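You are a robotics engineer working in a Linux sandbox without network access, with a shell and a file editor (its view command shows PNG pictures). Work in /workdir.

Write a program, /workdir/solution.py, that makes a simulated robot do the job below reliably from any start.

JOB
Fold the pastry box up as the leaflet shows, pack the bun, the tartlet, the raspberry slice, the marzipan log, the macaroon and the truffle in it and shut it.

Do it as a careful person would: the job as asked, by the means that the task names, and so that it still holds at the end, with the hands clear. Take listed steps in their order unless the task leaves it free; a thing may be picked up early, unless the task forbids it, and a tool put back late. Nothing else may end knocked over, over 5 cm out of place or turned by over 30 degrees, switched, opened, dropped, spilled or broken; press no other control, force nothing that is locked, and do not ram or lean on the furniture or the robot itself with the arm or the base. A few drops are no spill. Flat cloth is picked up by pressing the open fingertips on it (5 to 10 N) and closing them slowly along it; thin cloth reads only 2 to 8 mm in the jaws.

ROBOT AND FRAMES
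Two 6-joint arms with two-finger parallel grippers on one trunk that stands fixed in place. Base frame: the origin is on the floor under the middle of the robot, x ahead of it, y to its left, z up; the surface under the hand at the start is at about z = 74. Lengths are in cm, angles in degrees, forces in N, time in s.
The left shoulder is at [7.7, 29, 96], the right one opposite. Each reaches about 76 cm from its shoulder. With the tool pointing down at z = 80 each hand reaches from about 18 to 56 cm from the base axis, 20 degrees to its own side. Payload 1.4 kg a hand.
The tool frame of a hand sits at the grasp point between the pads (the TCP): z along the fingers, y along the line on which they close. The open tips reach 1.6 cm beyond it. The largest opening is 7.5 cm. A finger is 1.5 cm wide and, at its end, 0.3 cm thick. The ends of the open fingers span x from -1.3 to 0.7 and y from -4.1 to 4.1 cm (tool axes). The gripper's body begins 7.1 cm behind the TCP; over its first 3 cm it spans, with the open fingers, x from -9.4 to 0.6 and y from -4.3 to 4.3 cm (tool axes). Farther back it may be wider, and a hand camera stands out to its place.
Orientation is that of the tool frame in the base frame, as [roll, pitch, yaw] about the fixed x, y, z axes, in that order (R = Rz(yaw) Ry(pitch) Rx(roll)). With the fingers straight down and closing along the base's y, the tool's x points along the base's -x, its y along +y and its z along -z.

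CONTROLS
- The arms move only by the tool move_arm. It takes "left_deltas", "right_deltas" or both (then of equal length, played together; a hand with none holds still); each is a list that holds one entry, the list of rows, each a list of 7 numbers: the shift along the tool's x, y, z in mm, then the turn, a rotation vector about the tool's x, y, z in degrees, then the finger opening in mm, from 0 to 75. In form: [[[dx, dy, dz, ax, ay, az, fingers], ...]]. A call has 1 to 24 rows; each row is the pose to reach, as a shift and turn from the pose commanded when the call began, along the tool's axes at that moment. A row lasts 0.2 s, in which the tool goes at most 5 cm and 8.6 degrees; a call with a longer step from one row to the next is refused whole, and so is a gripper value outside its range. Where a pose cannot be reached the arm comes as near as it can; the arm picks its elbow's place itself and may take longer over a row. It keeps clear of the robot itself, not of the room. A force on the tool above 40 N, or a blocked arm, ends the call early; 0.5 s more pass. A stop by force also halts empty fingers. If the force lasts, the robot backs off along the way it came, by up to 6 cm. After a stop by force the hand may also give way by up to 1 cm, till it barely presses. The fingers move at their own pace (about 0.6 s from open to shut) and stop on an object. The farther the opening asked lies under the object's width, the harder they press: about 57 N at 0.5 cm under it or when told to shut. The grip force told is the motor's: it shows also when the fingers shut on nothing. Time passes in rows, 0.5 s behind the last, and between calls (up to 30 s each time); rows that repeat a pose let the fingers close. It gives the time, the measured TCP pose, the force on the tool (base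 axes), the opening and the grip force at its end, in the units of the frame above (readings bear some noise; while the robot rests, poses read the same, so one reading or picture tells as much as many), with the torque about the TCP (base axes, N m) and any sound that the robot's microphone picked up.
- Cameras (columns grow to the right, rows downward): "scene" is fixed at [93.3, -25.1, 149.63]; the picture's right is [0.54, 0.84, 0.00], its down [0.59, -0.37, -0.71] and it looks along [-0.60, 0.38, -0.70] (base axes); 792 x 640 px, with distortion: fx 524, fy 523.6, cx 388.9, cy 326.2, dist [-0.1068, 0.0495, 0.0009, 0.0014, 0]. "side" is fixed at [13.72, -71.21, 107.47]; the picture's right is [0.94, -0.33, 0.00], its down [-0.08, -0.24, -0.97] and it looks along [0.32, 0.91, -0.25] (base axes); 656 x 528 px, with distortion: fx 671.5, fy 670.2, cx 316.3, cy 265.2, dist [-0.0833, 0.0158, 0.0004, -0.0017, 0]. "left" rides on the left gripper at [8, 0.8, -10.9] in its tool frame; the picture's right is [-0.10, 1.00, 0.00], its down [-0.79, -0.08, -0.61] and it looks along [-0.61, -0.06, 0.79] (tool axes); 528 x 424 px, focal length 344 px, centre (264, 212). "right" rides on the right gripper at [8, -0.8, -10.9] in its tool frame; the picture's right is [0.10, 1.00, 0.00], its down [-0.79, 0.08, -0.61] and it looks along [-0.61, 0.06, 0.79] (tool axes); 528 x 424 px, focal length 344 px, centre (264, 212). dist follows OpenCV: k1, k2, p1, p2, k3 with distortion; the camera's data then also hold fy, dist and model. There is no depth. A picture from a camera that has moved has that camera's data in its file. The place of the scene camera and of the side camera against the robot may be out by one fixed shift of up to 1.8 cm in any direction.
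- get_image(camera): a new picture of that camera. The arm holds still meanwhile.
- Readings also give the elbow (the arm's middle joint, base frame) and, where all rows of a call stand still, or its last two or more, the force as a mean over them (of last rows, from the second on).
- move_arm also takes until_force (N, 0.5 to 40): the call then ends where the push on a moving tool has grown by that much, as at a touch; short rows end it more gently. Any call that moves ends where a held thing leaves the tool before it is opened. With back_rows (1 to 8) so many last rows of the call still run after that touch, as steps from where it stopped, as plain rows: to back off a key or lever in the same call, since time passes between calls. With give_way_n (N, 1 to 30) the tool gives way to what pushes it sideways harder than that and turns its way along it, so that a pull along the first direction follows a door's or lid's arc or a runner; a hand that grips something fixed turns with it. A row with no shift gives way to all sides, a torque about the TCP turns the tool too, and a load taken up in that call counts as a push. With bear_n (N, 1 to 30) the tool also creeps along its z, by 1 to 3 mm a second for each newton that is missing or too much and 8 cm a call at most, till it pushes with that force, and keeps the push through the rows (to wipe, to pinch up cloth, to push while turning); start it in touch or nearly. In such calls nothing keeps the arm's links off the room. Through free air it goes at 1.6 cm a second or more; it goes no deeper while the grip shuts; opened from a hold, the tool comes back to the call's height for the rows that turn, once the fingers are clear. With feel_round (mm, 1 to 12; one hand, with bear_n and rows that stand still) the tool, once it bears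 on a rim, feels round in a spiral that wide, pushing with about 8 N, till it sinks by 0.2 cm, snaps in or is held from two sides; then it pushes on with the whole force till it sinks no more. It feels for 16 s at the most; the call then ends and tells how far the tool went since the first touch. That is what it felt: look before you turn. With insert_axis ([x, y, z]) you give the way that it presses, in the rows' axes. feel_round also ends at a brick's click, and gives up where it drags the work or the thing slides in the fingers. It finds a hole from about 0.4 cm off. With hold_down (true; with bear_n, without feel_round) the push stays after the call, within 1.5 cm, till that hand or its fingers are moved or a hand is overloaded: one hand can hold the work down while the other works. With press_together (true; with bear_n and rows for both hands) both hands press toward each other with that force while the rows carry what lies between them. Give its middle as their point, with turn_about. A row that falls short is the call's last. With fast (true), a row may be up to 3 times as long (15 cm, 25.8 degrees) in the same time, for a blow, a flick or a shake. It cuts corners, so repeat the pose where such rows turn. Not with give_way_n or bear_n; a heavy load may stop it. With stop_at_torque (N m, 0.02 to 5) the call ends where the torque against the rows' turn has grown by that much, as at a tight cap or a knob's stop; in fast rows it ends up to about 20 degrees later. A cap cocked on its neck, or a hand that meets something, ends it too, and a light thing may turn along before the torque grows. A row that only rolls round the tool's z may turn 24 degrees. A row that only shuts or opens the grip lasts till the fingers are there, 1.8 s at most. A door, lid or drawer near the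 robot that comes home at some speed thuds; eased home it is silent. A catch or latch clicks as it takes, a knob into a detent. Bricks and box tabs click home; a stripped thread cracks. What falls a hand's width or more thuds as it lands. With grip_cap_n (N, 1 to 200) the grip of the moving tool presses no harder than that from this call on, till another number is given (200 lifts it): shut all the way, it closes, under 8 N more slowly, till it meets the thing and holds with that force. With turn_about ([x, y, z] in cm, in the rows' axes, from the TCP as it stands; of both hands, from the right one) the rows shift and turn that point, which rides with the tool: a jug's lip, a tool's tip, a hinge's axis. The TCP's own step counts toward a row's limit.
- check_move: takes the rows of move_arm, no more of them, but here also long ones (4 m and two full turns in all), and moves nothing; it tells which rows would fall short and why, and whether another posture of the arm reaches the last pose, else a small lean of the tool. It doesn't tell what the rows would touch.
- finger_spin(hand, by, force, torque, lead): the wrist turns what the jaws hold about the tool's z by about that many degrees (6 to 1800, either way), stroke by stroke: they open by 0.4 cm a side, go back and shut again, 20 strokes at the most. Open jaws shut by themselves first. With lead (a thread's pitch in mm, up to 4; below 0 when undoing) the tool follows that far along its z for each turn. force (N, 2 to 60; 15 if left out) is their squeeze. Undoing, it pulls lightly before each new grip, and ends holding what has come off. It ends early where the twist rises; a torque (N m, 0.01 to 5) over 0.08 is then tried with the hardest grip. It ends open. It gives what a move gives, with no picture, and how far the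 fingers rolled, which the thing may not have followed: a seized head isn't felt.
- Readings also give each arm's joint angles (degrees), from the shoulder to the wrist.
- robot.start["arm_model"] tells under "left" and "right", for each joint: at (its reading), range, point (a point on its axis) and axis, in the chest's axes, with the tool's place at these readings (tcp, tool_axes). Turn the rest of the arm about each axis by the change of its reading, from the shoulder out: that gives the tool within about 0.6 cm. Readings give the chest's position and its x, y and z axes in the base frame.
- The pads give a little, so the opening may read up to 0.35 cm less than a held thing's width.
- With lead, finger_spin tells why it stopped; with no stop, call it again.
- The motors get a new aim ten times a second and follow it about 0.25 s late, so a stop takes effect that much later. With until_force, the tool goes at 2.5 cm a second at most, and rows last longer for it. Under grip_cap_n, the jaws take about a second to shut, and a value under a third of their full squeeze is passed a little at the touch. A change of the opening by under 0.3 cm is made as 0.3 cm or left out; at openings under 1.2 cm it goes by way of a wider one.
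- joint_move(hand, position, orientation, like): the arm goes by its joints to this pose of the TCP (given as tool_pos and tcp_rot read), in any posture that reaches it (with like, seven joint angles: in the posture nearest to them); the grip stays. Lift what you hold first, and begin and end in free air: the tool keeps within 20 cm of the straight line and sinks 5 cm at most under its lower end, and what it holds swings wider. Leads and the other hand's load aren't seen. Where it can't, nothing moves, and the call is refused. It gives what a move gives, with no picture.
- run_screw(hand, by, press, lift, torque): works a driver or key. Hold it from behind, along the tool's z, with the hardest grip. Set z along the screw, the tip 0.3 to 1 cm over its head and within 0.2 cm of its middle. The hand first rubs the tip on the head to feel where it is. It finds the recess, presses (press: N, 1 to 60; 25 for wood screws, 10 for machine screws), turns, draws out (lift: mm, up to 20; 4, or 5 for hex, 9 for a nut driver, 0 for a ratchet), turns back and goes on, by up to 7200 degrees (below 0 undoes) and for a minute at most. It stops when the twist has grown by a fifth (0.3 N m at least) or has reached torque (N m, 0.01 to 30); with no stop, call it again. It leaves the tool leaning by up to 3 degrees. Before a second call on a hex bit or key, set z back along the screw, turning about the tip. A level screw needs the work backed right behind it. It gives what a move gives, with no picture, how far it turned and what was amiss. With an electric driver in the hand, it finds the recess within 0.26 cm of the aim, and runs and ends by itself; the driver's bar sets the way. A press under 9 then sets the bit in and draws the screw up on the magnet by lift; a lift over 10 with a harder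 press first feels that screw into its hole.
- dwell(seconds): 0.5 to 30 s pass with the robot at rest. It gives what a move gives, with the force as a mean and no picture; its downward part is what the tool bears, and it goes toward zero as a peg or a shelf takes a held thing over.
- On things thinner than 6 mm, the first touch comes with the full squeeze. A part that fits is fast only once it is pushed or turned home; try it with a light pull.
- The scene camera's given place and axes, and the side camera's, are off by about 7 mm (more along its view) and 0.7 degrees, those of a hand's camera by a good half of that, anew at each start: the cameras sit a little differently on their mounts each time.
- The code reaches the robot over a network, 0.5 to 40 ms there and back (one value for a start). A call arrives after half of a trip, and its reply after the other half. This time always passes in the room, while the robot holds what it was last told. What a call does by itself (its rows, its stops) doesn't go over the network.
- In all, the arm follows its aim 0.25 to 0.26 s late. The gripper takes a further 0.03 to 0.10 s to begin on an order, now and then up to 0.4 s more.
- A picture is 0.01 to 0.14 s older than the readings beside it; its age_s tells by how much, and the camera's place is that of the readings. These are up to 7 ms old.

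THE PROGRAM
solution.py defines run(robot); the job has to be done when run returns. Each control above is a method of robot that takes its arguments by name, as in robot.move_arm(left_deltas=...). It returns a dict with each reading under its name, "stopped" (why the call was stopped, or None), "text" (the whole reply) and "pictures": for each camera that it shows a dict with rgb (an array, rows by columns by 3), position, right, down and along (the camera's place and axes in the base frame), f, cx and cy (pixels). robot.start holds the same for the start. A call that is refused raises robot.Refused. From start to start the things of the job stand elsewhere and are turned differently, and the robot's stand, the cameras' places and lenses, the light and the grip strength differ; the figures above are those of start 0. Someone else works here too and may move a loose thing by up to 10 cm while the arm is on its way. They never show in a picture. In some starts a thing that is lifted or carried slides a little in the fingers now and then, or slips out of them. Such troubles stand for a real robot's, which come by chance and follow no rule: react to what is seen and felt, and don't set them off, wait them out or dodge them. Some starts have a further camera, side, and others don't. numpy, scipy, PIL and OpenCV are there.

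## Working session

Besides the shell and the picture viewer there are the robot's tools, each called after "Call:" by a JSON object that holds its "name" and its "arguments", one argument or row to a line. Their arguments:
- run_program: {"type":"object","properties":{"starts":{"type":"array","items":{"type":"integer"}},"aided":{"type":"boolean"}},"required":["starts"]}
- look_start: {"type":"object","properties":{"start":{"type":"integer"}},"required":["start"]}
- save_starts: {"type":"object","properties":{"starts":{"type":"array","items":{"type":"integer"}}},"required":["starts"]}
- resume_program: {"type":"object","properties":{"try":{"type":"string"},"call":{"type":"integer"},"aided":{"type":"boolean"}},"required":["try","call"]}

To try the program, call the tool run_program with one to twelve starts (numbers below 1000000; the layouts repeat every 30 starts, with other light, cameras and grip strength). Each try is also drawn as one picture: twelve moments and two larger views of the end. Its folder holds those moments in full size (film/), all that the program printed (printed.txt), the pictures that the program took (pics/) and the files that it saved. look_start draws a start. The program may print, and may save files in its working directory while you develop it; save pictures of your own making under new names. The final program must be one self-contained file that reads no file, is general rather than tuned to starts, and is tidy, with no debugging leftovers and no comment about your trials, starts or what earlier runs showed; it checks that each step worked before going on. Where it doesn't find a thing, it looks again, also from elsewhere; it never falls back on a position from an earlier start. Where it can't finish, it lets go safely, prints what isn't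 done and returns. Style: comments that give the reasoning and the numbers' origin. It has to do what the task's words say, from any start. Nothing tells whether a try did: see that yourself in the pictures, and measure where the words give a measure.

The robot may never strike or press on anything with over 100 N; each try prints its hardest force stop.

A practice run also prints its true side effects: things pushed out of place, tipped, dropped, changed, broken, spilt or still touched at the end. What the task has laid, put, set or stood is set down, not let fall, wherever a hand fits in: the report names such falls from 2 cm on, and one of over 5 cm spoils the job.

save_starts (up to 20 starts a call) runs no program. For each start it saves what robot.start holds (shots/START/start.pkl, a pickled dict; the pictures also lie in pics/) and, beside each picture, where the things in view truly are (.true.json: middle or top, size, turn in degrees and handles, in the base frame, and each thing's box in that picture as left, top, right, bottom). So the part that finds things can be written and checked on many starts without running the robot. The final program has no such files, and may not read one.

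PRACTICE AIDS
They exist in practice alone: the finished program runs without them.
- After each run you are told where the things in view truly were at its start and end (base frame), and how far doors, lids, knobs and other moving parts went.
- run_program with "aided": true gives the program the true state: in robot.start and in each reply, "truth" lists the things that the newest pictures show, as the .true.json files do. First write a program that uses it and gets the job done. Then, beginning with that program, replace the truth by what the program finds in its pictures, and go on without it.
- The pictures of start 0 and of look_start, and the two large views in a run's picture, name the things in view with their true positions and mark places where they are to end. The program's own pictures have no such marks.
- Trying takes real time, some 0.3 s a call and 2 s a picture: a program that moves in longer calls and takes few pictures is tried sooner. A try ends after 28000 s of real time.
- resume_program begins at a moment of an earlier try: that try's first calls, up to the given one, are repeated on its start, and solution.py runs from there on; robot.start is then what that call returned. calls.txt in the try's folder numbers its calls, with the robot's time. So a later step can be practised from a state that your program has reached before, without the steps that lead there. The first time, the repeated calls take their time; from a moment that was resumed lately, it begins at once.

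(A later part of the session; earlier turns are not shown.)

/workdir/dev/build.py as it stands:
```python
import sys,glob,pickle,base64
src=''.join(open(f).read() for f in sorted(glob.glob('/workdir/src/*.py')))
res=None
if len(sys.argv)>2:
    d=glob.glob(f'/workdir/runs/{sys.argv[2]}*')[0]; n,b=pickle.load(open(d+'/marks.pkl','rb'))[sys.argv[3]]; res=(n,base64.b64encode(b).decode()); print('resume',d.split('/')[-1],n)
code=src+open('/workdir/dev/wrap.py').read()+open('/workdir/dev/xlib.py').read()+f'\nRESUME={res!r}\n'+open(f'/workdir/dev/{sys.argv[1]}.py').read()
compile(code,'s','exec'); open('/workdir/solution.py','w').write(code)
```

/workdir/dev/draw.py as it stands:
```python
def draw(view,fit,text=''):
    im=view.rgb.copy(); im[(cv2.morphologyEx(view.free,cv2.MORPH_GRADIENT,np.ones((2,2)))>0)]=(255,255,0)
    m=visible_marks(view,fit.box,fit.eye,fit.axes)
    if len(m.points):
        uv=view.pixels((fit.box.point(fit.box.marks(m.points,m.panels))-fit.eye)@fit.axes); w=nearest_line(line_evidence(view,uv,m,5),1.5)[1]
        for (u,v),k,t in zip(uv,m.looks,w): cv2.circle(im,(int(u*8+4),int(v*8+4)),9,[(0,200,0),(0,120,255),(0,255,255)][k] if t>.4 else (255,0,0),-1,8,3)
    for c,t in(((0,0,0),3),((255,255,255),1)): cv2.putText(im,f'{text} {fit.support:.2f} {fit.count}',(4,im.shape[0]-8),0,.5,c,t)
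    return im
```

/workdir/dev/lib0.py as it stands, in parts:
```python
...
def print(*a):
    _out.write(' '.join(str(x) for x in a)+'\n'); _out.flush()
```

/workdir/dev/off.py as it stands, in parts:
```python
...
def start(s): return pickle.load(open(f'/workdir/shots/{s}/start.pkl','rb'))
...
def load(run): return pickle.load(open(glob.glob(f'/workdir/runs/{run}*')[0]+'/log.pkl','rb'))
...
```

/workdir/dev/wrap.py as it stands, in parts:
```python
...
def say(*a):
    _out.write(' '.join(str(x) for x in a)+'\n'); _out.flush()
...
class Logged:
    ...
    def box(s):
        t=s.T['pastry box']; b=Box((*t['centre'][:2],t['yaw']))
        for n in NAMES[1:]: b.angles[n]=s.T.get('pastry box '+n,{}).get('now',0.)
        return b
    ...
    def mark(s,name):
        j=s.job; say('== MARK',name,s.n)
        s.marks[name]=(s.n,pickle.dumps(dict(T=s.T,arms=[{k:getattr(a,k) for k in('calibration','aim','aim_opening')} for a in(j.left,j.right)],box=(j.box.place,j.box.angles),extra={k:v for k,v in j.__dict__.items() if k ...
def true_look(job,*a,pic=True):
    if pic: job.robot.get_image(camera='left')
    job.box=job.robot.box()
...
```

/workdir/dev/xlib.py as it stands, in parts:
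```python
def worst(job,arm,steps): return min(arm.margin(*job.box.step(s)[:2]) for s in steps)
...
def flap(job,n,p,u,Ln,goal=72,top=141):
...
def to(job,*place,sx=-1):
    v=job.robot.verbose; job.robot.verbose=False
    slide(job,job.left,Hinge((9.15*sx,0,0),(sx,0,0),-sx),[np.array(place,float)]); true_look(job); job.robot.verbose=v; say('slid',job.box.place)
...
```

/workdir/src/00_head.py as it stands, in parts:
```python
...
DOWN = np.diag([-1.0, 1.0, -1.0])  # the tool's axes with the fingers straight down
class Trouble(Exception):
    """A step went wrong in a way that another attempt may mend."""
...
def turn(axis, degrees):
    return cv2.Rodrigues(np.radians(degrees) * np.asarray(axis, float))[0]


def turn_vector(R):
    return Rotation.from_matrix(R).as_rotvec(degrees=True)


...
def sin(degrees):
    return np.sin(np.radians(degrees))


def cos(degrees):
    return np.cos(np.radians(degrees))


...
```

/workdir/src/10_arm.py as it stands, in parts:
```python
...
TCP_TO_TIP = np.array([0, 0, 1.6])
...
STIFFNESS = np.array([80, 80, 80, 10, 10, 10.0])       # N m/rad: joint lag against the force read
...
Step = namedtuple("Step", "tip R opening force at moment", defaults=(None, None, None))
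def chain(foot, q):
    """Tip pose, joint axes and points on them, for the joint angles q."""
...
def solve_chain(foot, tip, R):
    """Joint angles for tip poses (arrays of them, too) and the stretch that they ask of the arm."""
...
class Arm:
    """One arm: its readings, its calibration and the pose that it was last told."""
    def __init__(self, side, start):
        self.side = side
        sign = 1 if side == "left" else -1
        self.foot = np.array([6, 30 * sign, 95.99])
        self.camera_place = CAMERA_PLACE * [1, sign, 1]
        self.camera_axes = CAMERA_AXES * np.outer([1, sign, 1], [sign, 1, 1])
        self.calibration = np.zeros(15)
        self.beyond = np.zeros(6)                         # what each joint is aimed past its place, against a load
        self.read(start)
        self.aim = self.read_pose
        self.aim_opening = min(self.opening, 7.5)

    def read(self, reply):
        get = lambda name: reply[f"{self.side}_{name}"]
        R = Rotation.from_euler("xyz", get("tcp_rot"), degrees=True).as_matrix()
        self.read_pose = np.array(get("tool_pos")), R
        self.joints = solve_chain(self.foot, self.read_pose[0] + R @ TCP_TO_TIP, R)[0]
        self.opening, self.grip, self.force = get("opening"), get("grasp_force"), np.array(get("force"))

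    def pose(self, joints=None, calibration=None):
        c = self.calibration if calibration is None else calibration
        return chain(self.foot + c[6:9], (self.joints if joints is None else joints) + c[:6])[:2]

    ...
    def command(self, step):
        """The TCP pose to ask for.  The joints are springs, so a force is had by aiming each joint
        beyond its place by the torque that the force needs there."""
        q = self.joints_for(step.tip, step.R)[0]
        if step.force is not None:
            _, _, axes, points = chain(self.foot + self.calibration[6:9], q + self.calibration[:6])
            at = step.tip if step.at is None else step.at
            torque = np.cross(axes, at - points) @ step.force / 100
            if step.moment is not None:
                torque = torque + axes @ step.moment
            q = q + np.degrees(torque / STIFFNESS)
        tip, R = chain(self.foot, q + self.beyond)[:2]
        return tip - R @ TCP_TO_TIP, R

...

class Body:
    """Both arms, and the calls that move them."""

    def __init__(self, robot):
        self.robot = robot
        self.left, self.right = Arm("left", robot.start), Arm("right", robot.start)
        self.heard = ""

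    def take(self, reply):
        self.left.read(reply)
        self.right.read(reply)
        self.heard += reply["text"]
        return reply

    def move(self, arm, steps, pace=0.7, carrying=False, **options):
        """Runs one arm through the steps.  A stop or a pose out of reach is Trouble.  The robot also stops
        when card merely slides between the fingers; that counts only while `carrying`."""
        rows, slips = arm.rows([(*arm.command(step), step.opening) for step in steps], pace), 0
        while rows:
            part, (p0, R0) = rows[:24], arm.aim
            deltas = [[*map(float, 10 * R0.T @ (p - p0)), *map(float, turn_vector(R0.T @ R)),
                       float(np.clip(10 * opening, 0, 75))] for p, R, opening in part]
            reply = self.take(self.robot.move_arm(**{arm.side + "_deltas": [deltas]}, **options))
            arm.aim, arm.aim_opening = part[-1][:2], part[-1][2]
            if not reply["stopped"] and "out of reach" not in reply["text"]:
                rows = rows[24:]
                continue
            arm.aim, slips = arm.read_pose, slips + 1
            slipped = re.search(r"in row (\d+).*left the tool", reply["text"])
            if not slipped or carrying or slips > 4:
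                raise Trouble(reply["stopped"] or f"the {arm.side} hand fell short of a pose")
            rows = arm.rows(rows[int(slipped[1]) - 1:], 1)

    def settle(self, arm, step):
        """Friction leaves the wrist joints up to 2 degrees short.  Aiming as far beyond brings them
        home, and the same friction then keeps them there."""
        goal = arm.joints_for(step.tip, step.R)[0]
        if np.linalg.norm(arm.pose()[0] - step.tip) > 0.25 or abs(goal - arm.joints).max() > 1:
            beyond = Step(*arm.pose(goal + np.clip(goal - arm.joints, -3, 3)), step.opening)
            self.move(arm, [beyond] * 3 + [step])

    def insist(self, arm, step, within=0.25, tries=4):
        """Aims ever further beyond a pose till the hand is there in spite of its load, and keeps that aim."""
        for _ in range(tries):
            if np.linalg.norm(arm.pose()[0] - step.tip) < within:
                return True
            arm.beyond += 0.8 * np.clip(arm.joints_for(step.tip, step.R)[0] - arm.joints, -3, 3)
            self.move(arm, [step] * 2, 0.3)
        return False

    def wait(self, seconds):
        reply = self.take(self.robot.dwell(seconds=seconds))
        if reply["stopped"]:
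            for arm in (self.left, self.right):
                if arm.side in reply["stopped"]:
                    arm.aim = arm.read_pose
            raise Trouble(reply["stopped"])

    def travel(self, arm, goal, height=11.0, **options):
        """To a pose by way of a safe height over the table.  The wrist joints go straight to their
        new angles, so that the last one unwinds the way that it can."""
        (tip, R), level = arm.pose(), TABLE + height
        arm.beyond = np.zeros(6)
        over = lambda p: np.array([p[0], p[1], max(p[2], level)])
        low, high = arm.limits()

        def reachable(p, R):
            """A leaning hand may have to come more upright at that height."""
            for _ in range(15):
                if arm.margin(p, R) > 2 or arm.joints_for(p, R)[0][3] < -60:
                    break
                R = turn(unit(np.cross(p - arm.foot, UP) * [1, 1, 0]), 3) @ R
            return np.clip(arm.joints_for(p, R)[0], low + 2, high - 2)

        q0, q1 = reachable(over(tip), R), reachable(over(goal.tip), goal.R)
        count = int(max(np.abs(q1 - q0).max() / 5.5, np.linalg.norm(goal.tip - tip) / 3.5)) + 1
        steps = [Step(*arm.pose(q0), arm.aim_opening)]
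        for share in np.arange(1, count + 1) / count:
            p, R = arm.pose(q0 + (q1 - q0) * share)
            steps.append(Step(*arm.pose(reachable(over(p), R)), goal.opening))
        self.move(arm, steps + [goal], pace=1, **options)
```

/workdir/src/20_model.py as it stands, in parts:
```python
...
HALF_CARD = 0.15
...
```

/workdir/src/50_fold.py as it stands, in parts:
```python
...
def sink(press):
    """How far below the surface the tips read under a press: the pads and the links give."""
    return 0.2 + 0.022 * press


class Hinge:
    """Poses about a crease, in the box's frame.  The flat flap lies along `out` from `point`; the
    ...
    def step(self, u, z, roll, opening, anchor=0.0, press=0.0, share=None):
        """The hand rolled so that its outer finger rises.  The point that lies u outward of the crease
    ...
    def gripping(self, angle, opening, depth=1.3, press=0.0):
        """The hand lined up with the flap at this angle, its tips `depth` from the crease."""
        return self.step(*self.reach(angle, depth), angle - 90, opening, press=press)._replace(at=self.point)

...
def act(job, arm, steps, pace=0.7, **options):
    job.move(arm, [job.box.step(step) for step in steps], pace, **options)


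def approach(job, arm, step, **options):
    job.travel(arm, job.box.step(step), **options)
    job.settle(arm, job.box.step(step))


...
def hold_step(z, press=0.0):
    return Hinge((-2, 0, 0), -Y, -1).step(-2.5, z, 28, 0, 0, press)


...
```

Call:
{"name": "resume_program", "arguments": {
  "try": "046_start13",
  "call": 293,
  "aided": true
}}

```text
start 13: the program ran to its end; ended at 873 s after 113 calls; force stops 0; side effects: gift on the floor; picture: runs/047_start13/film.png
truly, at the start (base frame, cm): pastry box middle [45.7, 24.9, 74.1], turned -1.0 degrees; bun middle [53.2, -25.6, 75.8], turned 120.0 degrees; pastry box inside top [45.7, 25.0, 74.3], turned -1.0 degrees; tartlet middle [48.4, -17.3, 75.6], turned 120.0 degrees; raspberry slice middle [60.6, -21.3, 75.7], turned 120.0 degrees; marzipan log middle [55.7, -13.0, 75.9], turned 120.0 degrees; macaroon middle [67.9, -17.0, 75.9], turned 120.0 degrees; truffle middle [63.1, -8.7, 75.9], turned 120.0 degrees; pastry box left front ear middle [33.9, 14.4, 74.1], turned to -0.0 degrees (shut 90.0, open 0.0); pastry box inner wall middle [45.3, 8.9, 74.1], turned to -0.0 degrees (shut 90.0, open 0.0); pastry box wall top middle [45.3, 11.5, 74.1], turned to -0.0 degrees (shut 90.0, open 0.0); pastry box front wall middle [45.4, 14.3, 74.1], turned to -0.0 degrees (shut 90.0, open 0.0); pastry box left side middle [34.1, 25.2, 74.1], turned to 0.0 degrees (shut 90.0, open 0.0); pastry box right front ear middle [57.0, 13.8, 74.1], turned to -0.0 degrees (shut 90.0, open 0.0); pastry box left back ear middle [34.4, 35.7, 74.1], turned to 0.0 degrees (shut 90.0, open 0.0); pastry box right side middle [57.2, 24.6, 74.1], turned to 0.0 degrees (shut 90.0, open 0.0)
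truly, at the end (base frame, cm): pastry box middle [-31.7, 16.4, 0.2], turned -6.0 degrees; bun middle [53.2, -25.6, 75.8], turned 120.0 degrees; pastry box inside top [-31.7, 16.5, 0.3], turned -6.0 degrees; tartlet middle [48.4, -17.3, 75.6], turned 120.0 degrees; raspberry slice middle [60.6, -21.3, 75.7], turned 120.0 degrees; marzipan log middle [55.7, -13.0, 75.9], turned 120.0 degrees; macaroon middle [67.9, -17.0, 75.9], turned 120.0 degrees; truffle middle [63.1, -8.7, 75.9], turned 120.0 degrees; pastry board middle [58.2, -17.1, 74.4], turned 120.0 degrees
truly, parts that move: pastry box left front ear turns from 90 (shut) to 0 (open) degrees: -0 at the start, -0 to 109.6 on the way, 89.6 at the end; pastry box inner wall turns from 90 (shut) to 0 (open) degrees: -0 at the start, -0 to 104.9 on the way, 98.1 at the end; pastry box wall top turns from 90 (shut) to 0 (open) degrees: -0 at the start, -0 to 98.5 on the way, 80.9 at the end; pastry box front wall turns from 90 (shut) to 0 (open) degrees: -0 at the start, -0 to 92.7 on the way, 89.5 at the end; pastry box left side turns from 90 (shut) to 0 (open) degrees: 0 at the start, 0 to 90.5 on the way, 88.7 at the end; pastry box right front ear turns from 90 (shut) to 0 (open) degrees: -0 at the start, -0 to 109.5 on the way, 89.6 at the end; pastry box left back ear turns from 90 (shut) to 0 (open) degrees: 0 at the start, 0 to 81.1 on the way, 80.8 at the end; pastry box right side turns from 90 (shut) to 0 (open) degrees: 0 at the start, 0 to 89 on the way, 88.9 at the end
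```

```bash
cd /workdir && cat runs/047*/out.txt
```

```text
slid [ 33.9  20.3 -11. ]
== left lid wing
flip [  1. -15.]
303 l -10.4,19.6,2.44 z1,-9 o7.44 g0 f-1,-1,2 F=90 T=81 I=98 rS=89 rFE=90 rBE=73 lS=89 lFE=90 lBE=81 @33.9,20.3,-11.0 t0
304 l -10.7,19.3,2.47 z0,-9 o7.44 g0 f0,-1,-2
305 l -12.2,18.9,0.00 z-3,-8 o7.44 g0 f1,4,14
306 l -11.2,19.2,-0.17 z-0,-8 o4.65 g2 f4,2,9 @33.7,20.4,-10.0 t0
307 l -11.2,18.7,-0.12 z1,-9 o3.10 g2 f-2,0,10 @33.8,20.4,-11.0 t0
308 l -11.0,18.7,0.23 z-12,-10 o3.01 g0 f-8,-2,12
309 l -11.2,18.9,1.64 z-13,-10 o3.07 g0 f-2,-2,0
310 l -11.4,19.3,3.18 z-3,-9 o7.50 g0 f2,2,-1
311 l -10.4,19.9,2.58 z1,-9 o7.50 g0 f-3,-2,2
312 l -10.7,19.7,2.47 z0,-9 o7.50 g0 f-2,-2,2
313 l -12.2,19.0,-0.03 z-3,-8 o7.50 g0 f0,1,15
314 l -11.3,19.1,-0.22 z0,-8 o4.71 g1 f4,2,9
315 l -11.3,18.9,-0.13 z1,-8 o3.32 g8 f-3,1,12 lW=1
316 l -11.0,18.8,0.17 z-11,-10 o3.10 g0 f-7,0,14 lW=0
317 l -11.2,18.8,1.40 z-13,-10 o3.19 g0 f3,2,-4 @33.8,20.7,-11.0 t0
318 l -11.3,19.3,3.12 z-2,-10 o7.50 g0 f1,0,0
319 l -10.6,19.8,2.60 z1,-9 o7.50 g0 f0,0,1
320 l -10.7,19.4,2.42 z0,-9 o7.50 g0 f-2,-5,2
321 l -12.0,18.9,-0.07 z-3,-8 o7.50 g0 f1,2,12
322 l -11.2,19.1,-0.25 z1,-8 o4.74 g1 f5,1,9
323 l -10.8,19.0,-0.16 z1,-8 o3.91 g8 f-3,1,11 lW=1 @33.7,20.8,-10.0 t0
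324 l -10.5,19.0,0.10 z-10,-9 o3.10 g0 f-6,-2,13 lW=0
325 l -11.7,18.9,1.51 z-13,-10 o3.16 g0 f2,2,-3 @34.0,20.8,-11.0 t0
326 l -11.8,19.3,3.30 z-2,-10 o7.50 g0 f3,4,-2
327 l -10.7,19.6,2.32 z1,-9 o7.50 g0 f-1,0,3
328 l -10.8,19.4,2.15 z0,-9 o7.50 g0 f-3,-4,2
329 l -12.0,19.1,-0.06 z-3,-8 o7.47 g0 f1,4,14
330 l -10.9,19.3,-0.15 z0,-8 o4.65 g0 f6,2,11 @33.7,20.9,-10.0 t0
331 l -10.9,19.1,-0.10 z1,-8 o3.13 g2 f-2,0,11
332 l -10.6,19.0,0.18 z-11,-9 o3.04 g0 f-7,-1,13
333 l -11.3,18.9,1.28 z-13,-10 o3.10 g0 f3,3,-3 @33.9,21.0,-11.0 t0
334 l -11.5,19.2,3.19 z-3,-10 o7.47 g0 f1,1,0
335 l -14.0,19.7,2.71 z23,-7 o2.42 g0 f-1,1,2
336 l -13.9,19.0,2.49 z23,-8 o2.42 g0 f1,-3,1
337 l -12.8,19.1,1.86 z23,-8 o2.42 g0 f-2,-1,1
338 l -14.2,19.4,4.90 z23,-8 o0.00 g42 f1,-0,-2
339 l -10.8,20.1,4.03 z-15,-9 o0.00 g42 f-1,1,-1
340 l -10.8,20.1,4.03 z-15,-9 o0.00 g42 f-2,-1,0
341 l -12.3,20.5,9.07 z-1,-9 o4.00 g0 f-2,-3,-1
343 l -14.2,19.4,2.73 z23,-7 o2.39 g0 f-1,0,2
344 l -14.0,19.0,2.35 z23,-8 o2.39 g0 f1,-1,-1
345 l -12.8,19.0,1.65 z23,-7 o2.39 g0 f-1,-2,1
346 l -14.2,19.4,4.95 z23,-8 o0.00 g45 f0,0,-2
347 l -10.9,20.2,4.23 z-15,-9 o0.00 g44 f-3,-2,0
348 l -10.9,20.2,4.23 z-15,-9 o0.00 g44 f-2,-1,0
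349 l -12.4,20.5,9.25 z-1,-9 o4.00 g0 f-3,-3,-1
351 l -14.2,19.3,2.87 z23,-7 o2.39 g0 f1,-1,3
352 l -14.0,18.7,2.62 z23,-8 o2.39 g0 f2,-1,-5
353 l -12.8,18.9,1.82 z23,-7 o2.39 g0 f-1,1,1
354 l -14.1,19.6,4.88 z23,-7 o0.00 g44 f1,1,-3
355 l -10.8,20.1,4.15 z-15,-9 o0.00 g44 f-4,-1,2
356 l -10.8,20.1,4.15 z-15,-9 o0.00 g44 f-2,-1,0
357 l -12.4,20.4,9.29 z-2,-9 o4.00 g0 f-4,-4,-1
== MARK left lid wing 358
slid [ 33.9  21.  -11. ]
== right lid wing
flip [ 5. 16.]
   NOTE 397 ['heard: thud']
   NOTE 406 ['left hand out of reach, approached as far as the arm can: row 6 (row 6: joint 1 at its end (1 is at the shoulder); short by 2.4 cm and 4.0 degrees)']
ght lid wing',(8.67,21.9,0),(1,0,0),3.96,goal=65); r.verbose=True
    ~~~~^^^^^^^^^^^^^^^^^^^^^^^^^^^^^^^^^^^^^^^^^^^^^^^^^^^^^^^^^
  File "solution.py", line 974, in flap
    overfold(job,L,h,Ln,job.box.angles[n],top); true_look(job)
    ~~~~~~~~^^^^^^^^^^^^^^^^^^^^^^^^^^^^^^^^^^
  File "solution.py", line 776, in overfold
    approach(job, arm, outside(0.9, overlap + 1))
    ~~~~~~~~^^^^^^^^^^^^^^^^^^^^^^^^^^^^^^^^^^^^^
  File "solution.py", line 723, in approach
    job.travel(arm, job.box.step(step), **options)
    ~~~~~~~~~~^^^^^^^^^^^^^^^^^^^^^^^^^^^^^^^^^^^^
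  File "solution.py", line 286, in travel
    self.move(arm, steps + [goal], pace=1, **options)
    ~~~~~~~~~^^^^^^^^^^^^^^^^^^^^^^^^^^^^^^^^^^^^^^^^
  File "solution.py", line 236, in move
    raise Trouble(reply["stopped"] or f"the {arm.side} hand fell short of a pose")
<run_path>.Trouble: the left hand fell short of a pose
```

```bash
cd /workdir && cat > /tmp/a.py <<'E'
exec(open('dev/off.py').read())
import sys
def implied(A,rep):
    tip,R,axes,points=chain(A.foot,A.joints); tcp=A.read_pose[0]
    f=np.array(rep[A.side+'_force']); m=np.array(rep[A.side+'_wrist_torque'])
    tq=np.cross(axes,tcp-points)@f/100+axes@m
    return A.joints-np.degrees(tq/STIFFNESS)
for n,name,k,rep,state,T in load('046'):
    if name=='move_arm': print(n,rep['left_tool_pos'],rep['left_force'],rep['stopped'])
# from-start run: dead-reckoned command vs implied one
for run in sys.argv[1:]:
    st=start(int(glob.glob(f'runs/{run}*')[0].split('start')[-1])%30); A=Arm('left',st); p,R=A.read_pose; rows=[]
    for n,name,k,rep,state,T in load(run):
        if name=='get_image': continue
        if rep['stopped'] or 'out of reach' in rep['text']: print('stop',n); break
        if 'left_deltas' in k:
            d=np.array(k['left_deltas'][0][-1]); p,R=p+R@d[:3]/10,R@turn(d[3:6],1)
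        A.read(rep); q=solve_chain(A.foot,p+R@TCP_TO_TIP,R)[0]; qi=implied(A,rep)
        ti,Ri=chain(A.foot,qi)[:2]
        rows.append(np.r_[q-A.joints,q-qi,p+R@TCP_TO_TIP-ti,A.force[2]])
    rows=np.array(rows); free=abs(rows[:,-1])<6
    for m in (free,~free): print(run,m.sum(),'\n cmd-q sd',rows[m,:6].std(0),'\n cmd-implied mean',rows[m,6:12].mean(0),'sd',rows[m,6:12].std(0),'\n tip mean',rows[m,12:15].mean(0),'sd',rows[m,12:15].std(0))
E
python /tmp/a.py 029; head -3 runs/029*/out.txt; ls runs
```

```text
274 [32.86, 23.35, 75.22] [-1.1, 1.1, 22.2] None
275 [32.86, 23.36, 75.22] [-0.8, 0.7, 22.6] None
276 [32.87, 23.38, 75.21] [-1.3, 1.0, 22.6] None
277 [32.87, 23.38, 75.21] [-1.3, 1.5, 22.1] None
278 [32.86, 23.38, 75.22] [-1.8, 1.5, 23.6] None
279 [32.87, 23.38, 75.22] [-1.3, 0.2, 23.0] None
280 [32.52, 22.98, 75.81] [0.9, 0.1, 0.7] stopped in row 8 (right hand): the held thing left the tool; the commanded pose is now the measured one
281 [32.89, 23.29, 75.59] [0.1, 1.0, 3.7] None
282 [32.85, 23.3, 75.69] [-0.4, -1.0, 0.8] stopped in row 2 (right hand): the held thing left the tool; the commanded pose is now the measured one
283 [32.83, 23.34, 75.7] [0.5, 0.8, 0.4] stopped in row 3 (right hand): the held thing left the tool; the commanded pose is now the measured one
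284 [32.81, 23.39, 75.7] [0.2, 1.0, -0.3] stopped in row 5 (right hand): the held thing left the tool; the commanded pose is now the measured one
285 [32.81, 23.41, 75.69] [0.0, -0.1, 0.3] stopped in row 3 (right hand): the held thing left the tool; the commanded pose is now the measured one
286 [32.82, 23.43, 75.69] [-0.2, -0.5, 0.5] None
287 [32.81, 23.4, 75.7] [0.5, -0.1, 0.0] None
288 [32.81, 23.4, 75.7] [-0.1, 0.0, -0.8] None
289 [32.78, 23.21, 75.78] [-0.1, 0.3, 1.1] None
291 [32.78, 23.23, 75.77] [-0.3, 0.4, 0.2] None
292 [32.78, 23.23, 75.77] [0.3, 0.1, 0.1] None
stop 107
029 27 
 cmd-q sd [ 9.91 14.19 19.39  8.04  6.67  9.85] 
 cmd-implied mean [-29.82   2.1  -29.33  32.97  -3.06 -60.72] sd [ 9.96 14.2  19.48  8.23  6.53  9.74] 
 tip mean [ -2.21 -18.45  10.96] sd [8.77 7.38 0.7 ]
029 19 
 cmd-q sd [ 6.52  2.7   6.79 14.79 12.32  6.8 ] 
 cmd-implied mean [-32.57 -15.52  -5.27  24.39   7.8  -57.12] sd [ 6.47  1.29  7.63  9.38 11.61  8.06] 
 tip mean [ -3.1  -18.64  11.11] sd [4.52 3.17 0.53]
slid [41.1 28.6 -2. ]
== left side
flip [-2. -2.]
003_start0
004_start18
005_start18
006_start18
007_start18
008_start18
009_start22
010_start22
011_start22
012_start18
013_start10
014_start10
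015_start10
016_start10
017_start10
018_start16
019_start13
020_start13
020_start25
020_start26
021_start13
022_start13
023_start13
024_start13
025_start13
026_start13
027_start13
028_start13
029_start13
030_start13
031_start13
032_start13
033_start13
034_start13
035_start13
036_start13
037_start13
038_start13
039_start13
040_start13
041_start13
042_start13
043_start13
044_start13
045_start13
046_start13
047_start13
```

```bash
cd /workdir && python /tmp/a.py 021 020_start25 020_start26 2>&1 | tail -n +19
```

```text
stop 22
021 11 
 cmd-q sd [0.17 0.31 0.31 0.25 0.23 0.24] 
 cmd-implied mean [-0.02  0.12 -0.18 -1.    0.02 -0.12] sd [0.17 0.46 0.7  4.49 0.76 0.58] 
 tip mean [ 0.5  -0.17  0.14] sd [2.38 0.47 0.8 ]
021 1 
 cmd-q sd [0. 0. 0. 0. 0. 0.] 
 cmd-implied mean [-0.22 -1.   -1.36 -7.73 -1.43  0.81] sd [0. 0. 0. 0. 0. 0.] 
 tip mean [ 4.72 -1.25  0.21] sd [0. 0. 0.]
Traceback (most recent call last):
  File "/tmp/a.py", line 13, in <module>
    for n,name,k,rep,state,T in load(run):
        ^^^^^^^^^^^^^^^^^^^^
ValueError: not enough values to unpack (expected 6, got 3)
```

```bash
cd /workdir && cat > /tmp/a.py <<'E'
exec(open('dev/off.py').read())
import sys,base64,re
for run in sys.argv[1:]:
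    d=glob.glob(f'runs/{run}*')[0]; st=start(int(d.split('start')[-1])%30); A=Arm('left',st); p,R=A.read_pose; rows=[]
    m=re.search(r"RESUME=\((\d+), '([^']+)'",open(d+'/solution.py').read())
    if m: p,R=pickle.loads(base64.b64decode(m[2]))['arms'][0]['aim']
    for n,name,k,rep,state,T in load(run):
        if name=='get_image': continue
        if rep['stopped'] or 'out of reach' in rep['text']: print('stop',n); break
        if 'left_deltas' in k:
            d=np.array(k['left_deltas'][0][-1]); p,R=p+R@d[:3]/10,R@turn(d[3:6],1)
        A.read(rep); q=solve_chain(A.foot,p+R@TCP_TO_TIP,R)[0]
        tip,_,axes,points=chain(A.foot,A.joints); f=np.array(rep['left_force']); mm=np.array(rep['left_wrist_torque'])
        rows.append(np.r_[q-A.joints,np.cross(axes,A.read_pose[0]-points)@f/100,axes@mm,f])
    rows=np.array(rows); print(run,len(rows))
    for j in range(6):
        M=np.c_[rows[:,6+j],rows[:,12+j],np.ones(len(rows))]; c=np.linalg.lstsq(M,rows[:,j],rcond=None)[0]; print(j,c,'resid',(rows[:,j]-M@c).std().round(2),'sd',rows[:,j].std().round(2))
    print(rows[:14,[0,1,2,3,4,5,9,15,18,19,20]])
E
python /tmp/a.py 040
```

```text
040 58
0 [-0.57 -0.08  0.07] resid 0.22 sd 0.47
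1 [-0.67 -0.72  0.07] resid 0.47 sd 2.24
2 [-0.44  1.43 -0.31] resid 0.44 sd 1.31
3 [-1.09 -9.26  0.67] resid 1.47 sd 2.4
4 [-4.87 -4.7   0.69] resid 0.73 sd 3.19
5 [-4.37 -1.56 -0.1 ] resid 0.36 sd 1.14
[[-0.31  0.06 -0.39  0.57  0.94 -0.15  0.68  0.1  -2.6   0.5   2.2 ]
 [ 0.17  5.39  1.89 -6.5  -0.84 -0.1   0.33  0.65  0.8  -0.3  22.7 ]
 [ 0.13  5.26  2.16 -6.68 -0.33  0.    1.11  0.29 -1.8   1.5  22.6 ]
 [ 1.17  5.54  3.   -3.33  4.87 -1.29  0.35  0.23 -0.5  -3.6  22.9 ]
 [ 1.48  5.31  2.89 -1.65  7.29 -2.95 -0.26  0.52 -0.2  -6.4  22.4 ]
 [ 1.48  5.31  2.89 -1.65  7.29 -2.95 -0.35  0.52  0.2  -6.4  22.3 ]
 [ 0.88  4.62  2.13 -1.66  7.32 -2.96 -0.13  0.45  0.1  -3.   19.9 ]
 [ 0.82  4.65  2.04 -1.55  7.41 -3.02 -0.16  0.41  0.1  -3.6  20.2 ]
 [-0.12  3.81  1.49 -2.28  7.04 -2.43  0.25  0.34 -0.6   0.3  17.3 ]
 [-0.12  3.81  1.49 -2.28  7.04 -2.43  0.41  0.33 -1.4  -0.1  18.1 ]
 [ 0.04  3.79  1.32 -3.12  9.07 -2.89  0.28  0.19  0.3   1.8  18.3 ]
 [ 0.07  0.24 -0.22  0.02  0.47 -0.31  0.24  0.07 -1.   -0.2   2.9 ]
 [-0.32  0.62 -1.38  1.04  0.99  0.45  1.81 -0.09 -6.5   3.5   1.5 ]
 [-0.06 -0.05 -0.04  0.34  0.76  0.19  0.74  0.05 -2.3   1.8   2.2 ]]
```

```bash
cd /workdir && python - <<'E'
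s=open('src/10_arm.py').read()
s=s.replace('''        self.beyond = np.zeros(6)                         # what each joint is aimed past its place, against a load
        self.read(start)
        self.aim = self.read_pose
''','''        self.read(start)
        self.aim, self.sure = self.read_pose, True        # the last command, and whether it is known exactly
''').replace('''        self.opening, self.grip, self.force = get("opening"), get("grasp_force"), np.array(get("force"))
''','''        self.opening, self.grip, self.force = get("opening"), get("grasp_force"), np.array(get("force"))
        self.posture = get("joint angles")
''').replace('chain(self.foot, q + self.beyond)','chain(self.foot, q)').replace('        arm.beyond = np.zeros(6)\n','')
a=s.index('    def move(self, arm'); b=s.index('    def settle(')
s=s[:a]+'''    def stopped(self, moving, before):
        """A stop sets both arms' commands to where the hands were at that moment."""
        for arm in (self.left, self.right):
            arm.aim, arm.sure = arm.read_pose if arm is moving else before[arm], False

    def move(self, arm, steps, pace=0.7, carrying=False, **options):
        """Runs one arm through the steps.  A stop or a pose out of reach is Trouble.  The robot also stops
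        when card merely slides between the fingers; that counts only while `carrying`."""
        other = self.right if arm is self.left else self.left
        plans, kept = {arm: arm.rows([(*arm.command(step), step.opening) for step in steps], pace)}, other.aim
        for _ in range(8):
            while plans[arm]:
                count, before = min(len(plans[arm]), 24), {a: a.read_pose for a in (arm, other)}
                parts = {a: (rows + rows[-1:] * count)[:count] for a, rows in plans.items()}
                reply = self.take(self.robot.move_arm(**{a.side + "_deltas": [a.deltas(rows)] for a, rows in parts.items()}, **options))
                for a, rows in parts.items():
                    a.aim, a.aim_opening = rows[-1][:2], rows[-1][2]
                if reply["stopped"]:
                    break
                if "out of reach" in reply["text"]:
                    arm.aim, arm.sure = arm.read_pose, False
                    raise Trouble(f"the {arm.side} hand fell short of a pose")
                plans = {arm: plans[arm][24:]}
            else:
                return
            self.stopped(arm, before)
            slipped = re.search(r"in row (\\d+).*left the tool", reply["stopped"])
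            if carrying or not slipped:
                break
            again = other.rows([(*kept, other.aim_opening)], 1)
            rest = plans[arm][int(slipped[1]) - 1:]
            plans = {arm: arm.rows(rest + rest[-1:] * (len(again) - len(rest)), 1), other: again}
        raise Trouble(reply["stopped"])

    def anchor(self, arm):
        """Moves are counted from the last command, which a stop leaves known to half a centimetre only.
        A joint move names its pose outright, and so makes it exact again.  Only in free air."""
        place, R = arm.aim
        try:
            reply = self.take(self.robot.joint_move(hand=arm.side, position=place.tolist(), like=arm.posture,
                                                    orientation=Rotation.from_matrix(R).as_euler("xyz", degrees=True).tolist()))
            arm.sure = not reply["stopped"]
        except self.robot.Refused:
            arm.aim = arm.read_pose

'''+s[b:]
a=s.index('    def insist('); b=s.index('    def travel(')
s=s[:a]+'''    def wait(self, seconds):
        before = {arm: arm.read_pose for arm in (self.left, self.right)}
        reply = self.take(self.robot.dwell(seconds=seconds))
        if reply["stopped"]:
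            self.stopped(None, before)
            raise Trouble(reply["stopped"])

'''+s[b:]
s=s.replace('''

class Body:''','''
    def deltas(self, rows):
        p0, R0 = self.aim
        return [[*map(float, 10 * R0.T @ (p - p0)), *map(float, turn_vector(R0.T @ R)), float(np.clip(10 * opening, 0, 75))]
                for p, R, opening in rows]


class Body:''')
s=s.replace('''        steps = [Step(*arm.pose(q0), arm.aim_opening)]
''','''        steps = [Step(*arm.pose(q0), arm.aim_opening)]
        if not arm.sure:
            self.move(arm, steps)
            self.anchor(arm)
''')
open('src/10_arm.py','w').write(s)
E
sed -i "s/('calibration','aim','aim_opening')/('calibration','aim','aim_opening','sure')/" dev/wrap.py
cat > dev/x3.py <<'E'
def main(job):
    L=job.left; R=job.right; r=job.robot; true_look(job); r.verbose=False
    L.aim=L.read_pose; L.sure=R.sure=False
    act(job,L,[hold_step(2),hold_step(12)])
    for a in (L,R):
        q=lambda: solve_chain(a.foot,a.aim[0]+a.aim[1]@TCP_TO_TIP,a.aim[1])[0]-a.joints
        say('before',q(),r.log[-1][3]['t']); job.anchor(a); say('after',q(),a.sure,r.log[-1][3]['t'],r.log[-1][3]['text'][:200])
    job.travel(R,Step(np.array([28,-25,98.]),DOWN,7.5)); say(q())
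    to(job,40,20,0); r.verbose=True
    flap(job,'left lid wing',(-8.67,21.9,0),(-1,0,0),3.96,goal=65)
    r.verbose=False; to(job,35,20,0)
    flap(job,'right lid wing',(8.67,21.9,0),(1,0,0),3.96,goal=65); r.verbose=True
    flap(job,'lid flap',(0,28.3,0),(0,1,0),3.97,goal=65)
    r.get_image(camera='scene')
E
python dev/build.py x3 046 scooped
```

```text
resume 046_start13 293
```

Call:
{"name": "resume_program", "arguments": {
  "try": "046_start13",
  "call": 293,
  "aided": true
}}

```text
start 13: the program ran to its end; ended at 982 s after 136 calls; force stops 0; side effects: none; picture: runs/048_start13/film.png
truly, at the start (base frame, cm): pastry box middle [45.7, 24.9, 74.1], turned -1.0 degrees; bun middle [53.2, -25.6, 75.8], turned 120.0 degrees; pastry box inside top [45.7, 25.0, 74.3], turned -1.0 degrees; tartlet middle [48.4, -17.3, 75.6], turned 120.0 degrees; raspberry slice middle [60.6, -21.3, 75.7], turned 120.0 degrees; marzipan log middle [55.7, -13.0, 75.9], turned 120.0 degrees; macaroon middle [67.9, -17.0, 75.9], turned 120.0 degrees; truffle middle [63.1, -8.7, 75.9], turned 120.0 degrees; pastry box left front ear middle [33.9, 14.4, 74.1], turned to -0.0 degrees (shut 90.0, open 0.0); pastry box inner wall middle [45.3, 8.9, 74.1], turned to -0.0 degrees (shut 90.0, open 0.0); pastry box wall top middle [45.3, 11.5, 74.1], turned to -0.0 degrees (shut 90.0, open 0.0); pastry box front wall middle [45.4, 14.3, 74.1], turned to -0.0 degrees (shut 90.0, open 0.0); pastry box left side middle [34.1, 25.2, 74.1], turned to 0.0 degrees (shut 90.0, open 0.0); pastry box right front ear middle [57.0, 13.8, 74.1], turned to -0.0 degrees (shut 90.0, open 0.0); pastry box left back ear middle [34.4, 35.7, 74.1], turned to 0.0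 degrees (shut 90.0, open 0.0); pastry box right side middle [57.2, 24.6, 74.1], turned to 0.0 degrees (shut 90.0, open 0.0)
truly, at the end (base frame, cm): pastry box middle [35.2, 20.0, 74.1], turned 0.0 degrees; bun middle [53.2, -25.6, 75.8], turned 120.0 degrees; pastry box inside top [35.2, 20.2, 74.3], turned 0.0 degrees; tartlet middle [48.4, -17.3, 75.6], turned 120.0 degrees; raspberry slice middle [60.6, -21.3, 75.7], turned 120.0 degrees; marzipan log middle [55.7, -13.0, 75.9], turned 120.0 degrees; macaroon middle [67.9, -17.0, 75.9], turned 120.0 degrees; truffle middle [63.1, -8.7, 75.9], turned 120.0 degrees; pastry box lid flap middle [35.0, 48.5, 76.1], turned to 82.3 degrees (shut 90.0, open 0.0); pastry box lid middle [35.0, 40.6, 74.1], turned to -0.0 degrees (shut 90.0, open 0.0); pastry box right lid wing middle [44.0, 41.0, 76.0], turned to 82.6 degrees (shut 90.0, open 0.0); pastry box left lid wing middle [26.0, 40.9, 76.0], turned to 78.8 degrees (shut 90.0, open 0.0); pastry box back wall middle [35.1, 30.6, 74.1], turned to -0.0 degrees (shut 90.0, open 0.0); pastry box right back ear middle [41.7, 28.7, 76.6], turned to 72.0 degrees (shut 90.0, open 0.0); pastry box left back ear middle [28.6, 28.2, 76.5], turned to 80.2 degrees (shut 90.0, open 0.0); pastry box right side middle [44.4, 20.0, 76.6], turned to 88.8 degrees (shut 90.0, open 0.0)
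truly, parts that move: pastry box left front ear turns from 90 (shut) to 0 (open) degrees: -0 at the start, -0 to -0 on the way, -0 at the end; pastry box inner wall turns from 90 (shut) to 0 (open) degrees: -0 at the start, -0 to 98.2 on the way, 98 at the end; pastry box wall top turns from 90 (shut) to 0 (open) degrees: -0 at the start, -0 to 81 on the way, 81 at the end; pastry box front wall turns from 90 (shut) to 0 (open) degrees: -0 at the start, -0 to 89.5 on the way, 89.5 at the end; pastry box left side turns from 90 (shut) to 0 (open) degrees: 0 at the start, 0 to 90.9 on the way, 90.7 at the end; pastry box right front ear turns from 90 (shut) to 0 (open) degrees: -0 at the start, -0 to 89.6 on the way, 89.6 at the end; pastry box left back ear turns from 90 (shut) to 0 (open) degrees: 0 at the start, 0 to 80.8 on the way, 80.2 at the end; pastry box right side turns from 90 (shut) to 0 (open) degrees: 0 at the start, 0 to 89 on the way, 88.8 at the end
```

```bash
cd /workdir && cat runs/048*/out.txt
```

```text
before [ 0.02 -0.17 -0.49  0.18 -0.43  0.02] 667.7
after [ 0.03 -0.26  0.    0.04 -0.28  0.02] True 668.4 t: 668.4
left_tool_pos: [32.4, 24.07, 87.58]
left_tcp_rot: [-153.7, 2.6, 170.4]
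left_force: [-0.4, -0.1, 0.0]
left_wrist_torque: [-0.01, -0.03, 0.04]
left_opening: 0.0
left_grasp_force: 44.2
left_join
before [-0.07  0.14 -0.83  0.91  0.08  0.28] 668.4
after [ 0.09 -0.16  0.49 -0.07 -0.08 -0.07] True 669.2 t: 669.2
left_tool_pos: [32.41, 24.07, 87.58]
left_tcp_rot: [-153.7, 2.6, 170.4]
left_force: [-1.0, 0.2, -0.6]
left_wrist_torque: [0.03, -0.01, -0.01]
left_opening: 0.0
left_grasp_force: 44.6
left_joi
[-0.65  0.05  0.09 -0.58  0.16  0.62]
slid [39.4 19.9 -1. ]
== left lid wing
flip [-5. -0.]
305 l -12.5,13.4,10.76 z1,-1 o7.44 g0 f3,-1,-0 F=90 T=81 I=98 rS=89 rFE=90 rBE=73 lS=91 lFE=90 lBE=81 @39.4,19.9,-1.0 t0
306 l -9.4,22.1,1.38 z3,0 o7.44 g0 f2,-1,2
307 l -9.5,21.9,1.02 z2,-0 o7.44 g0 f3,2,-4
308 l -10.3,21.7,-0.55 z1,-1 o7.44 g0 f-3,-1,22
309 l -11.4,21.5,-0.60 z2,-1 o4.87 g14 f1,-1,22 B=-1 LF=1 @39.6,19.8,-2.0 t0
310 l -10.8,21.4,-0.44 z3,-1 o4.62 g10 f-5,-2,22
311 l -10.7,21.3,0.00 z-10,-2 o4.40 g14 f-8,-1,20 lW=15
312 l -10.7,21.3,0.00 z-10,-2 o4.40 g14 f-8,-1,22
313 l -10.5,21.4,0.38 z-20,-2 o4.34 g9 f-8,-1,21 lW=27
314 l -10.5,21.4,0.38 z-20,-2 o4.31 g10 f-6,-1,21
315 l -10.7,21.5,0.67 z-31,-2 o3.60 g16 f-2,-2,17 lW=34
316 l -10.8,21.5,0.67 z-31,-2 o3.60 g15 f-2,-0,17
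317 l -10.4,21.9,1.39 z-32,-1 o3.13 g0 f-2,-0,3 lW=16
318 l -11.1,21.9,1.96 z-1,-0 o7.50 g0 f4,1,-2
319 l -9.2,22.0,1.31 z3,0 o7.50 g0 f-1,-0,3
320 l -9.5,21.9,1.03 z2,0 o7.50 g0 f1,-0,-2
321 l -10.4,21.5,-0.62 z1,-1 o7.50 g1 f0,1,22
322 l -11.0,21.6,-0.62 z2,-1 o4.87 g10 f0,-1,22 lW=19 @39.9,19.6,-2.0 t0
323 l -10.4,21.5,-0.47 z3,-1 o4.59 g11 f-4,-2,22
324 l -10.3,21.5,0.00 z-10,-2 o4.28 g9 f-5,-0,20 lW=35
325 l -10.3,21.5,0.00 z-10,-2 o4.28 g9 f-5,-1,20
326 l -10.6,21.6,0.32 z-21,-1 o3.50 g9 f-2,-1,16 lW=43
327 l -10.6,21.6,0.32 z-21,-1 o3.50 g9 f-2,-1,16
328 l -10.3,21.6,0.59 z-31,-1 o3.50 g8 f-3,-1,18 B=-0 lW=53
329 l -10.3,21.6,0.59 z-31,-1 o3.50 g8 f-3,-1,17
330 l -10.6,21.7,1.19 z-32,-0 o3.25 g4 f-1,-0,1 lW=56
331 l -11.1,21.5,1.89 z-1,-0 o7.50 g0 f4,1,-3 lW=29 @40.1,19.7,-3.0 t0
332 l -10.5,22.1,3.44 z7,0 o5.12 g0 f-1,-1,3
333 l -10.9,21.8,2.88 z7,-0 o5.12 g0 f-4,-3,-1
334 l -9.7,22.1,0.30 z7,0 o5.12 g0 f-2,-1,2
335 l -9.6,22.1,2.38 z10,1 o0.19 g58 f3,0,-1 L=-2 lW=80 @41.0,20.0,-4.0 t1
336 l -8.8,21.9,2.22 z-12,1 o0.19 g58 f-2,-0,6 L=-1 lW=101
337 l -8.8,21.9,2.22 z-12,1 o0.19 g58 f-2,-1,5 @40.9,20.0,-4.0 t0
338 l -9.6,21.8,8.12 z1,0 o4.00 g0 f-3,-0,0 L=-0 lW=57 @40.0,19.8,-4.0 t0
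340 l -9.8,22.0,4.53 z4,0 o4.28 g0 f-0,-1,3
341 l -9.9,21.8,4.16 z3,-0 o4.28 g0 f-0,0,-1
342 l -9.1,21.8,0.54 z3,0 o4.28 g0 f-3,0,2 @40.0,19.8,-5.0 t0
343 l -9.1,21.9,1.07 z4,0 o0.19 g58 f1,0,-3 lW=85 @40.6,19.9,-4.0 t1
344 l -8.4,21.7,0.43 z-45,-0 o0.19 g58 f-6,-2,6 lW=134 @41.1,19.9,-3.0 t0
345 l -8.4,21.7,0.43 z-45,-0 o0.19 g59 f-4,-0,6
346 l -9.3,21.9,7.54 z-1,0 o4.00 g0 f1,-2,-4 lW=79 @40.5,19.7,-4.0 t0
== MARK left lid wing 347
slid [36.2 20.1  0. ]
== right lid wing
flip [15. 19.]
== MARK right lid wing 394
== lid flap
flip [ 35. -52.]
395 l 0.3,29.3,1.52 z0,-2 o7.50 g0 f-2,-2,2 rW=83 @35.8,20.8,2.0 t0
396 l 0.0,29.1,1.17 z-0,-2 o7.50 g0 f-7,-3,1
397 l 0.1,29.4,-0.61 z-0,-2 o7.47 g0 f0,-0,22
398 l 0.4,30.0,-0.62 z0,-3 o4.71 g2 f-2,-4,22 @35.7,20.4,2.0 t0
399 l 0.4,29.8,-0.64 z-0,-3 o4.46 g8 f2,4,21
400 l 0.2,29.5,-0.30 z1,8 o4.34 g11 f1,7,21 LF=14
401 l 0.2,29.5,-0.30 z1,8 o4.31 g11 f1,7,22
402 l 0.4,29.5,0.22 z1,19 o4.25 g11 f1,3,22 LF=26
403 l 0.4,29.6,0.23 z1,19 o4.25 g10 f1,4,22
404 l 0.3,30.0,0.62 z1,30 o3.69 g8 f1,-1,18 LF=35
405 l 0.4,29.9,0.64 z1,30 o3.69 g7 f1,1,16
406 l 0.1,30.2,1.12 z0,32 o3.16 g0 f0,-0,1 LF=16
407 l 0.1,31.0,2.20 z0,1 o7.50 g0 f-0,0,-0 @35.7,19.8,2.0 t0
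408 l 0.1,29.4,1.18 z0,-2 o7.50 g0 f-2,-0,2
409 l -0.1,29.1,1.10 z0,-2 o7.50 g0 f-0,-0,-0
410 l 0.1,29.4,-0.60 z0,-2 o7.47 g0 f0,-1,20
411 l -0.3,29.7,-0.61 z1,-3 o4.80 g7 f-1,-2,21 LF=18 @35.7,19.8,1.0 t0
412 l -0.4,29.4,-0.66 z0,-3 o4.53 g8 f2,4,21
413 l -0.2,29.5,-0.10 z1,9 o4.25 g8 f-0,3,19 LF=34
414 l -0.2,29.8,-0.12 z1,10 o3.81 g10 f0,4,19
415 l -0.2,29.8,0.27 z0,20 o3.53 g9 f1,1,17 LF=43
416 l -0.2,29.8,0.27 z0,20 o3.53 g9 f1,1,16
417 l -0.2,29.6,0.60 z0,30 o3.41 g12 f1,-0,17 LF=54
418 l -0.2,29.6,0.60 z0,30 o3.41 g12 f0,0,18
419 l -0.3,29.9,1.10 z-0,32 o3.32 g6 f4,-0,-1 LF=57
420 l -0.4,30.2,2.22 z-0,0 o7.50 g0 f-5,-3,0 LF=29
421 l -0.0,31.1,3.87 z0,-25 o4.09 g0 f-2,-2,2
422 l -0.1,31.1,3.31 z-0,-25 o4.09 g0 f4,1,0
423 l -0.1,29.3,0.78 z-0,-25 o4.09 g0 f5,6,-3
424 l -0.2,29.3,2.02 z-0,-27 o0.22 g58 f-1,-2,-1 LF=62 @35.7,19.1,1.0 t0
425 l -0.0,26.4,1.15 z-1,49 o0.22 g58 f-0,0,8 LF=139 @35.1,20.0,0.0 t0
426 l -0.0,26.4,1.14 z-1,49 o0.22 g58 f-0,-0,8
427 l -0.1,28.1,7.77 z-0,-0 o4.00 g0 f-1,-1,-2 LF=82
== MARK lid flap 428
```

```bash
cd /workdir
cat > dev/x3.py <<'E'
def back(a): return np.array([0,cos(a),sin(a)])
def main(job):
    L=job.left; R=job.right; r=job.robot; true_look(job)
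    hold=lambda z,press=0: Hinge((0,0,0),-Y,-1).step(2.5,z,-22,0,0,press)
    say('m',worst(job,R,[hold(0)]))
    approach(job,R,hold(2)); act(job,R,[hold(.2),hold(HALF_CARD-sink(12),12)],0.3)
    def grip(b,ang,o,d=2.0): return Hinge(8.15*Y+20.15*back(b),Y,1).gripping(ang,o,d)
    say('m',worst(job,L,[grip(b,min(82+b,132),0) for b in (0,30,65)]))
    approach(job,L,grip(0,82,4,6)); act(job,L,[grip(0,82,4)]+[grip(0,82,0)]*4)
    for b0,b1 in ((0,25),(25,50),(50,65)): act(job,L,[grip(b,min(82+b,132),0) for b in np.linspace(b0,b1,5)],0.5)
    job.wait(5)
    act(job,L,[grip(b,min(82+b,132),0) for b in np.linspace(65,37,6)]+[grip(37,119,4)]*2+[grip(37,119,4,7)]); r.mark('lifted')
    def push(b,l,lean,s=10,gap=0):
        _,y,z=8.15*Y+4.8*back(b)+s*back(b+l)+(HALF_CARD+.2+gap)*back(b+l-90)
        return Hinge((0,0,0),Y,1).step(y,z,-lean,0)
    say('m',worst(job,L,[push(37,0,58,gap=3),push(92,0,50),push(92,90,25)]))
    job.travel(L,job.box.step(Hinge((0,0,0),Y,1).step(29,19,-58,0)),height=20)
    act(job,L,[Hinge((0,0,0),Y,1).step(29,10,-58,0),push(37,0,58,gap=2)])
    for b0,b1 in ((37,65),(65,92)): act(job,L,[push(b,0,58-(b-37)*.15) for b in np.linspace(b0,b1,5)],0.3)
    job.wait(4); r.get_image(camera='scene'); r.mark('up')
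    act(job,L,[push(b,0,58-(b-37)*.15) for b in np.linspace(92,45,7)],0.5)
    act(job,R,[hold(2),hold(9)]); r.get_image(camera='scene'); r.mark('open')
E
python dev/build.py x3 048 'lid flap'
```

```text
resume 048_start13 428
```

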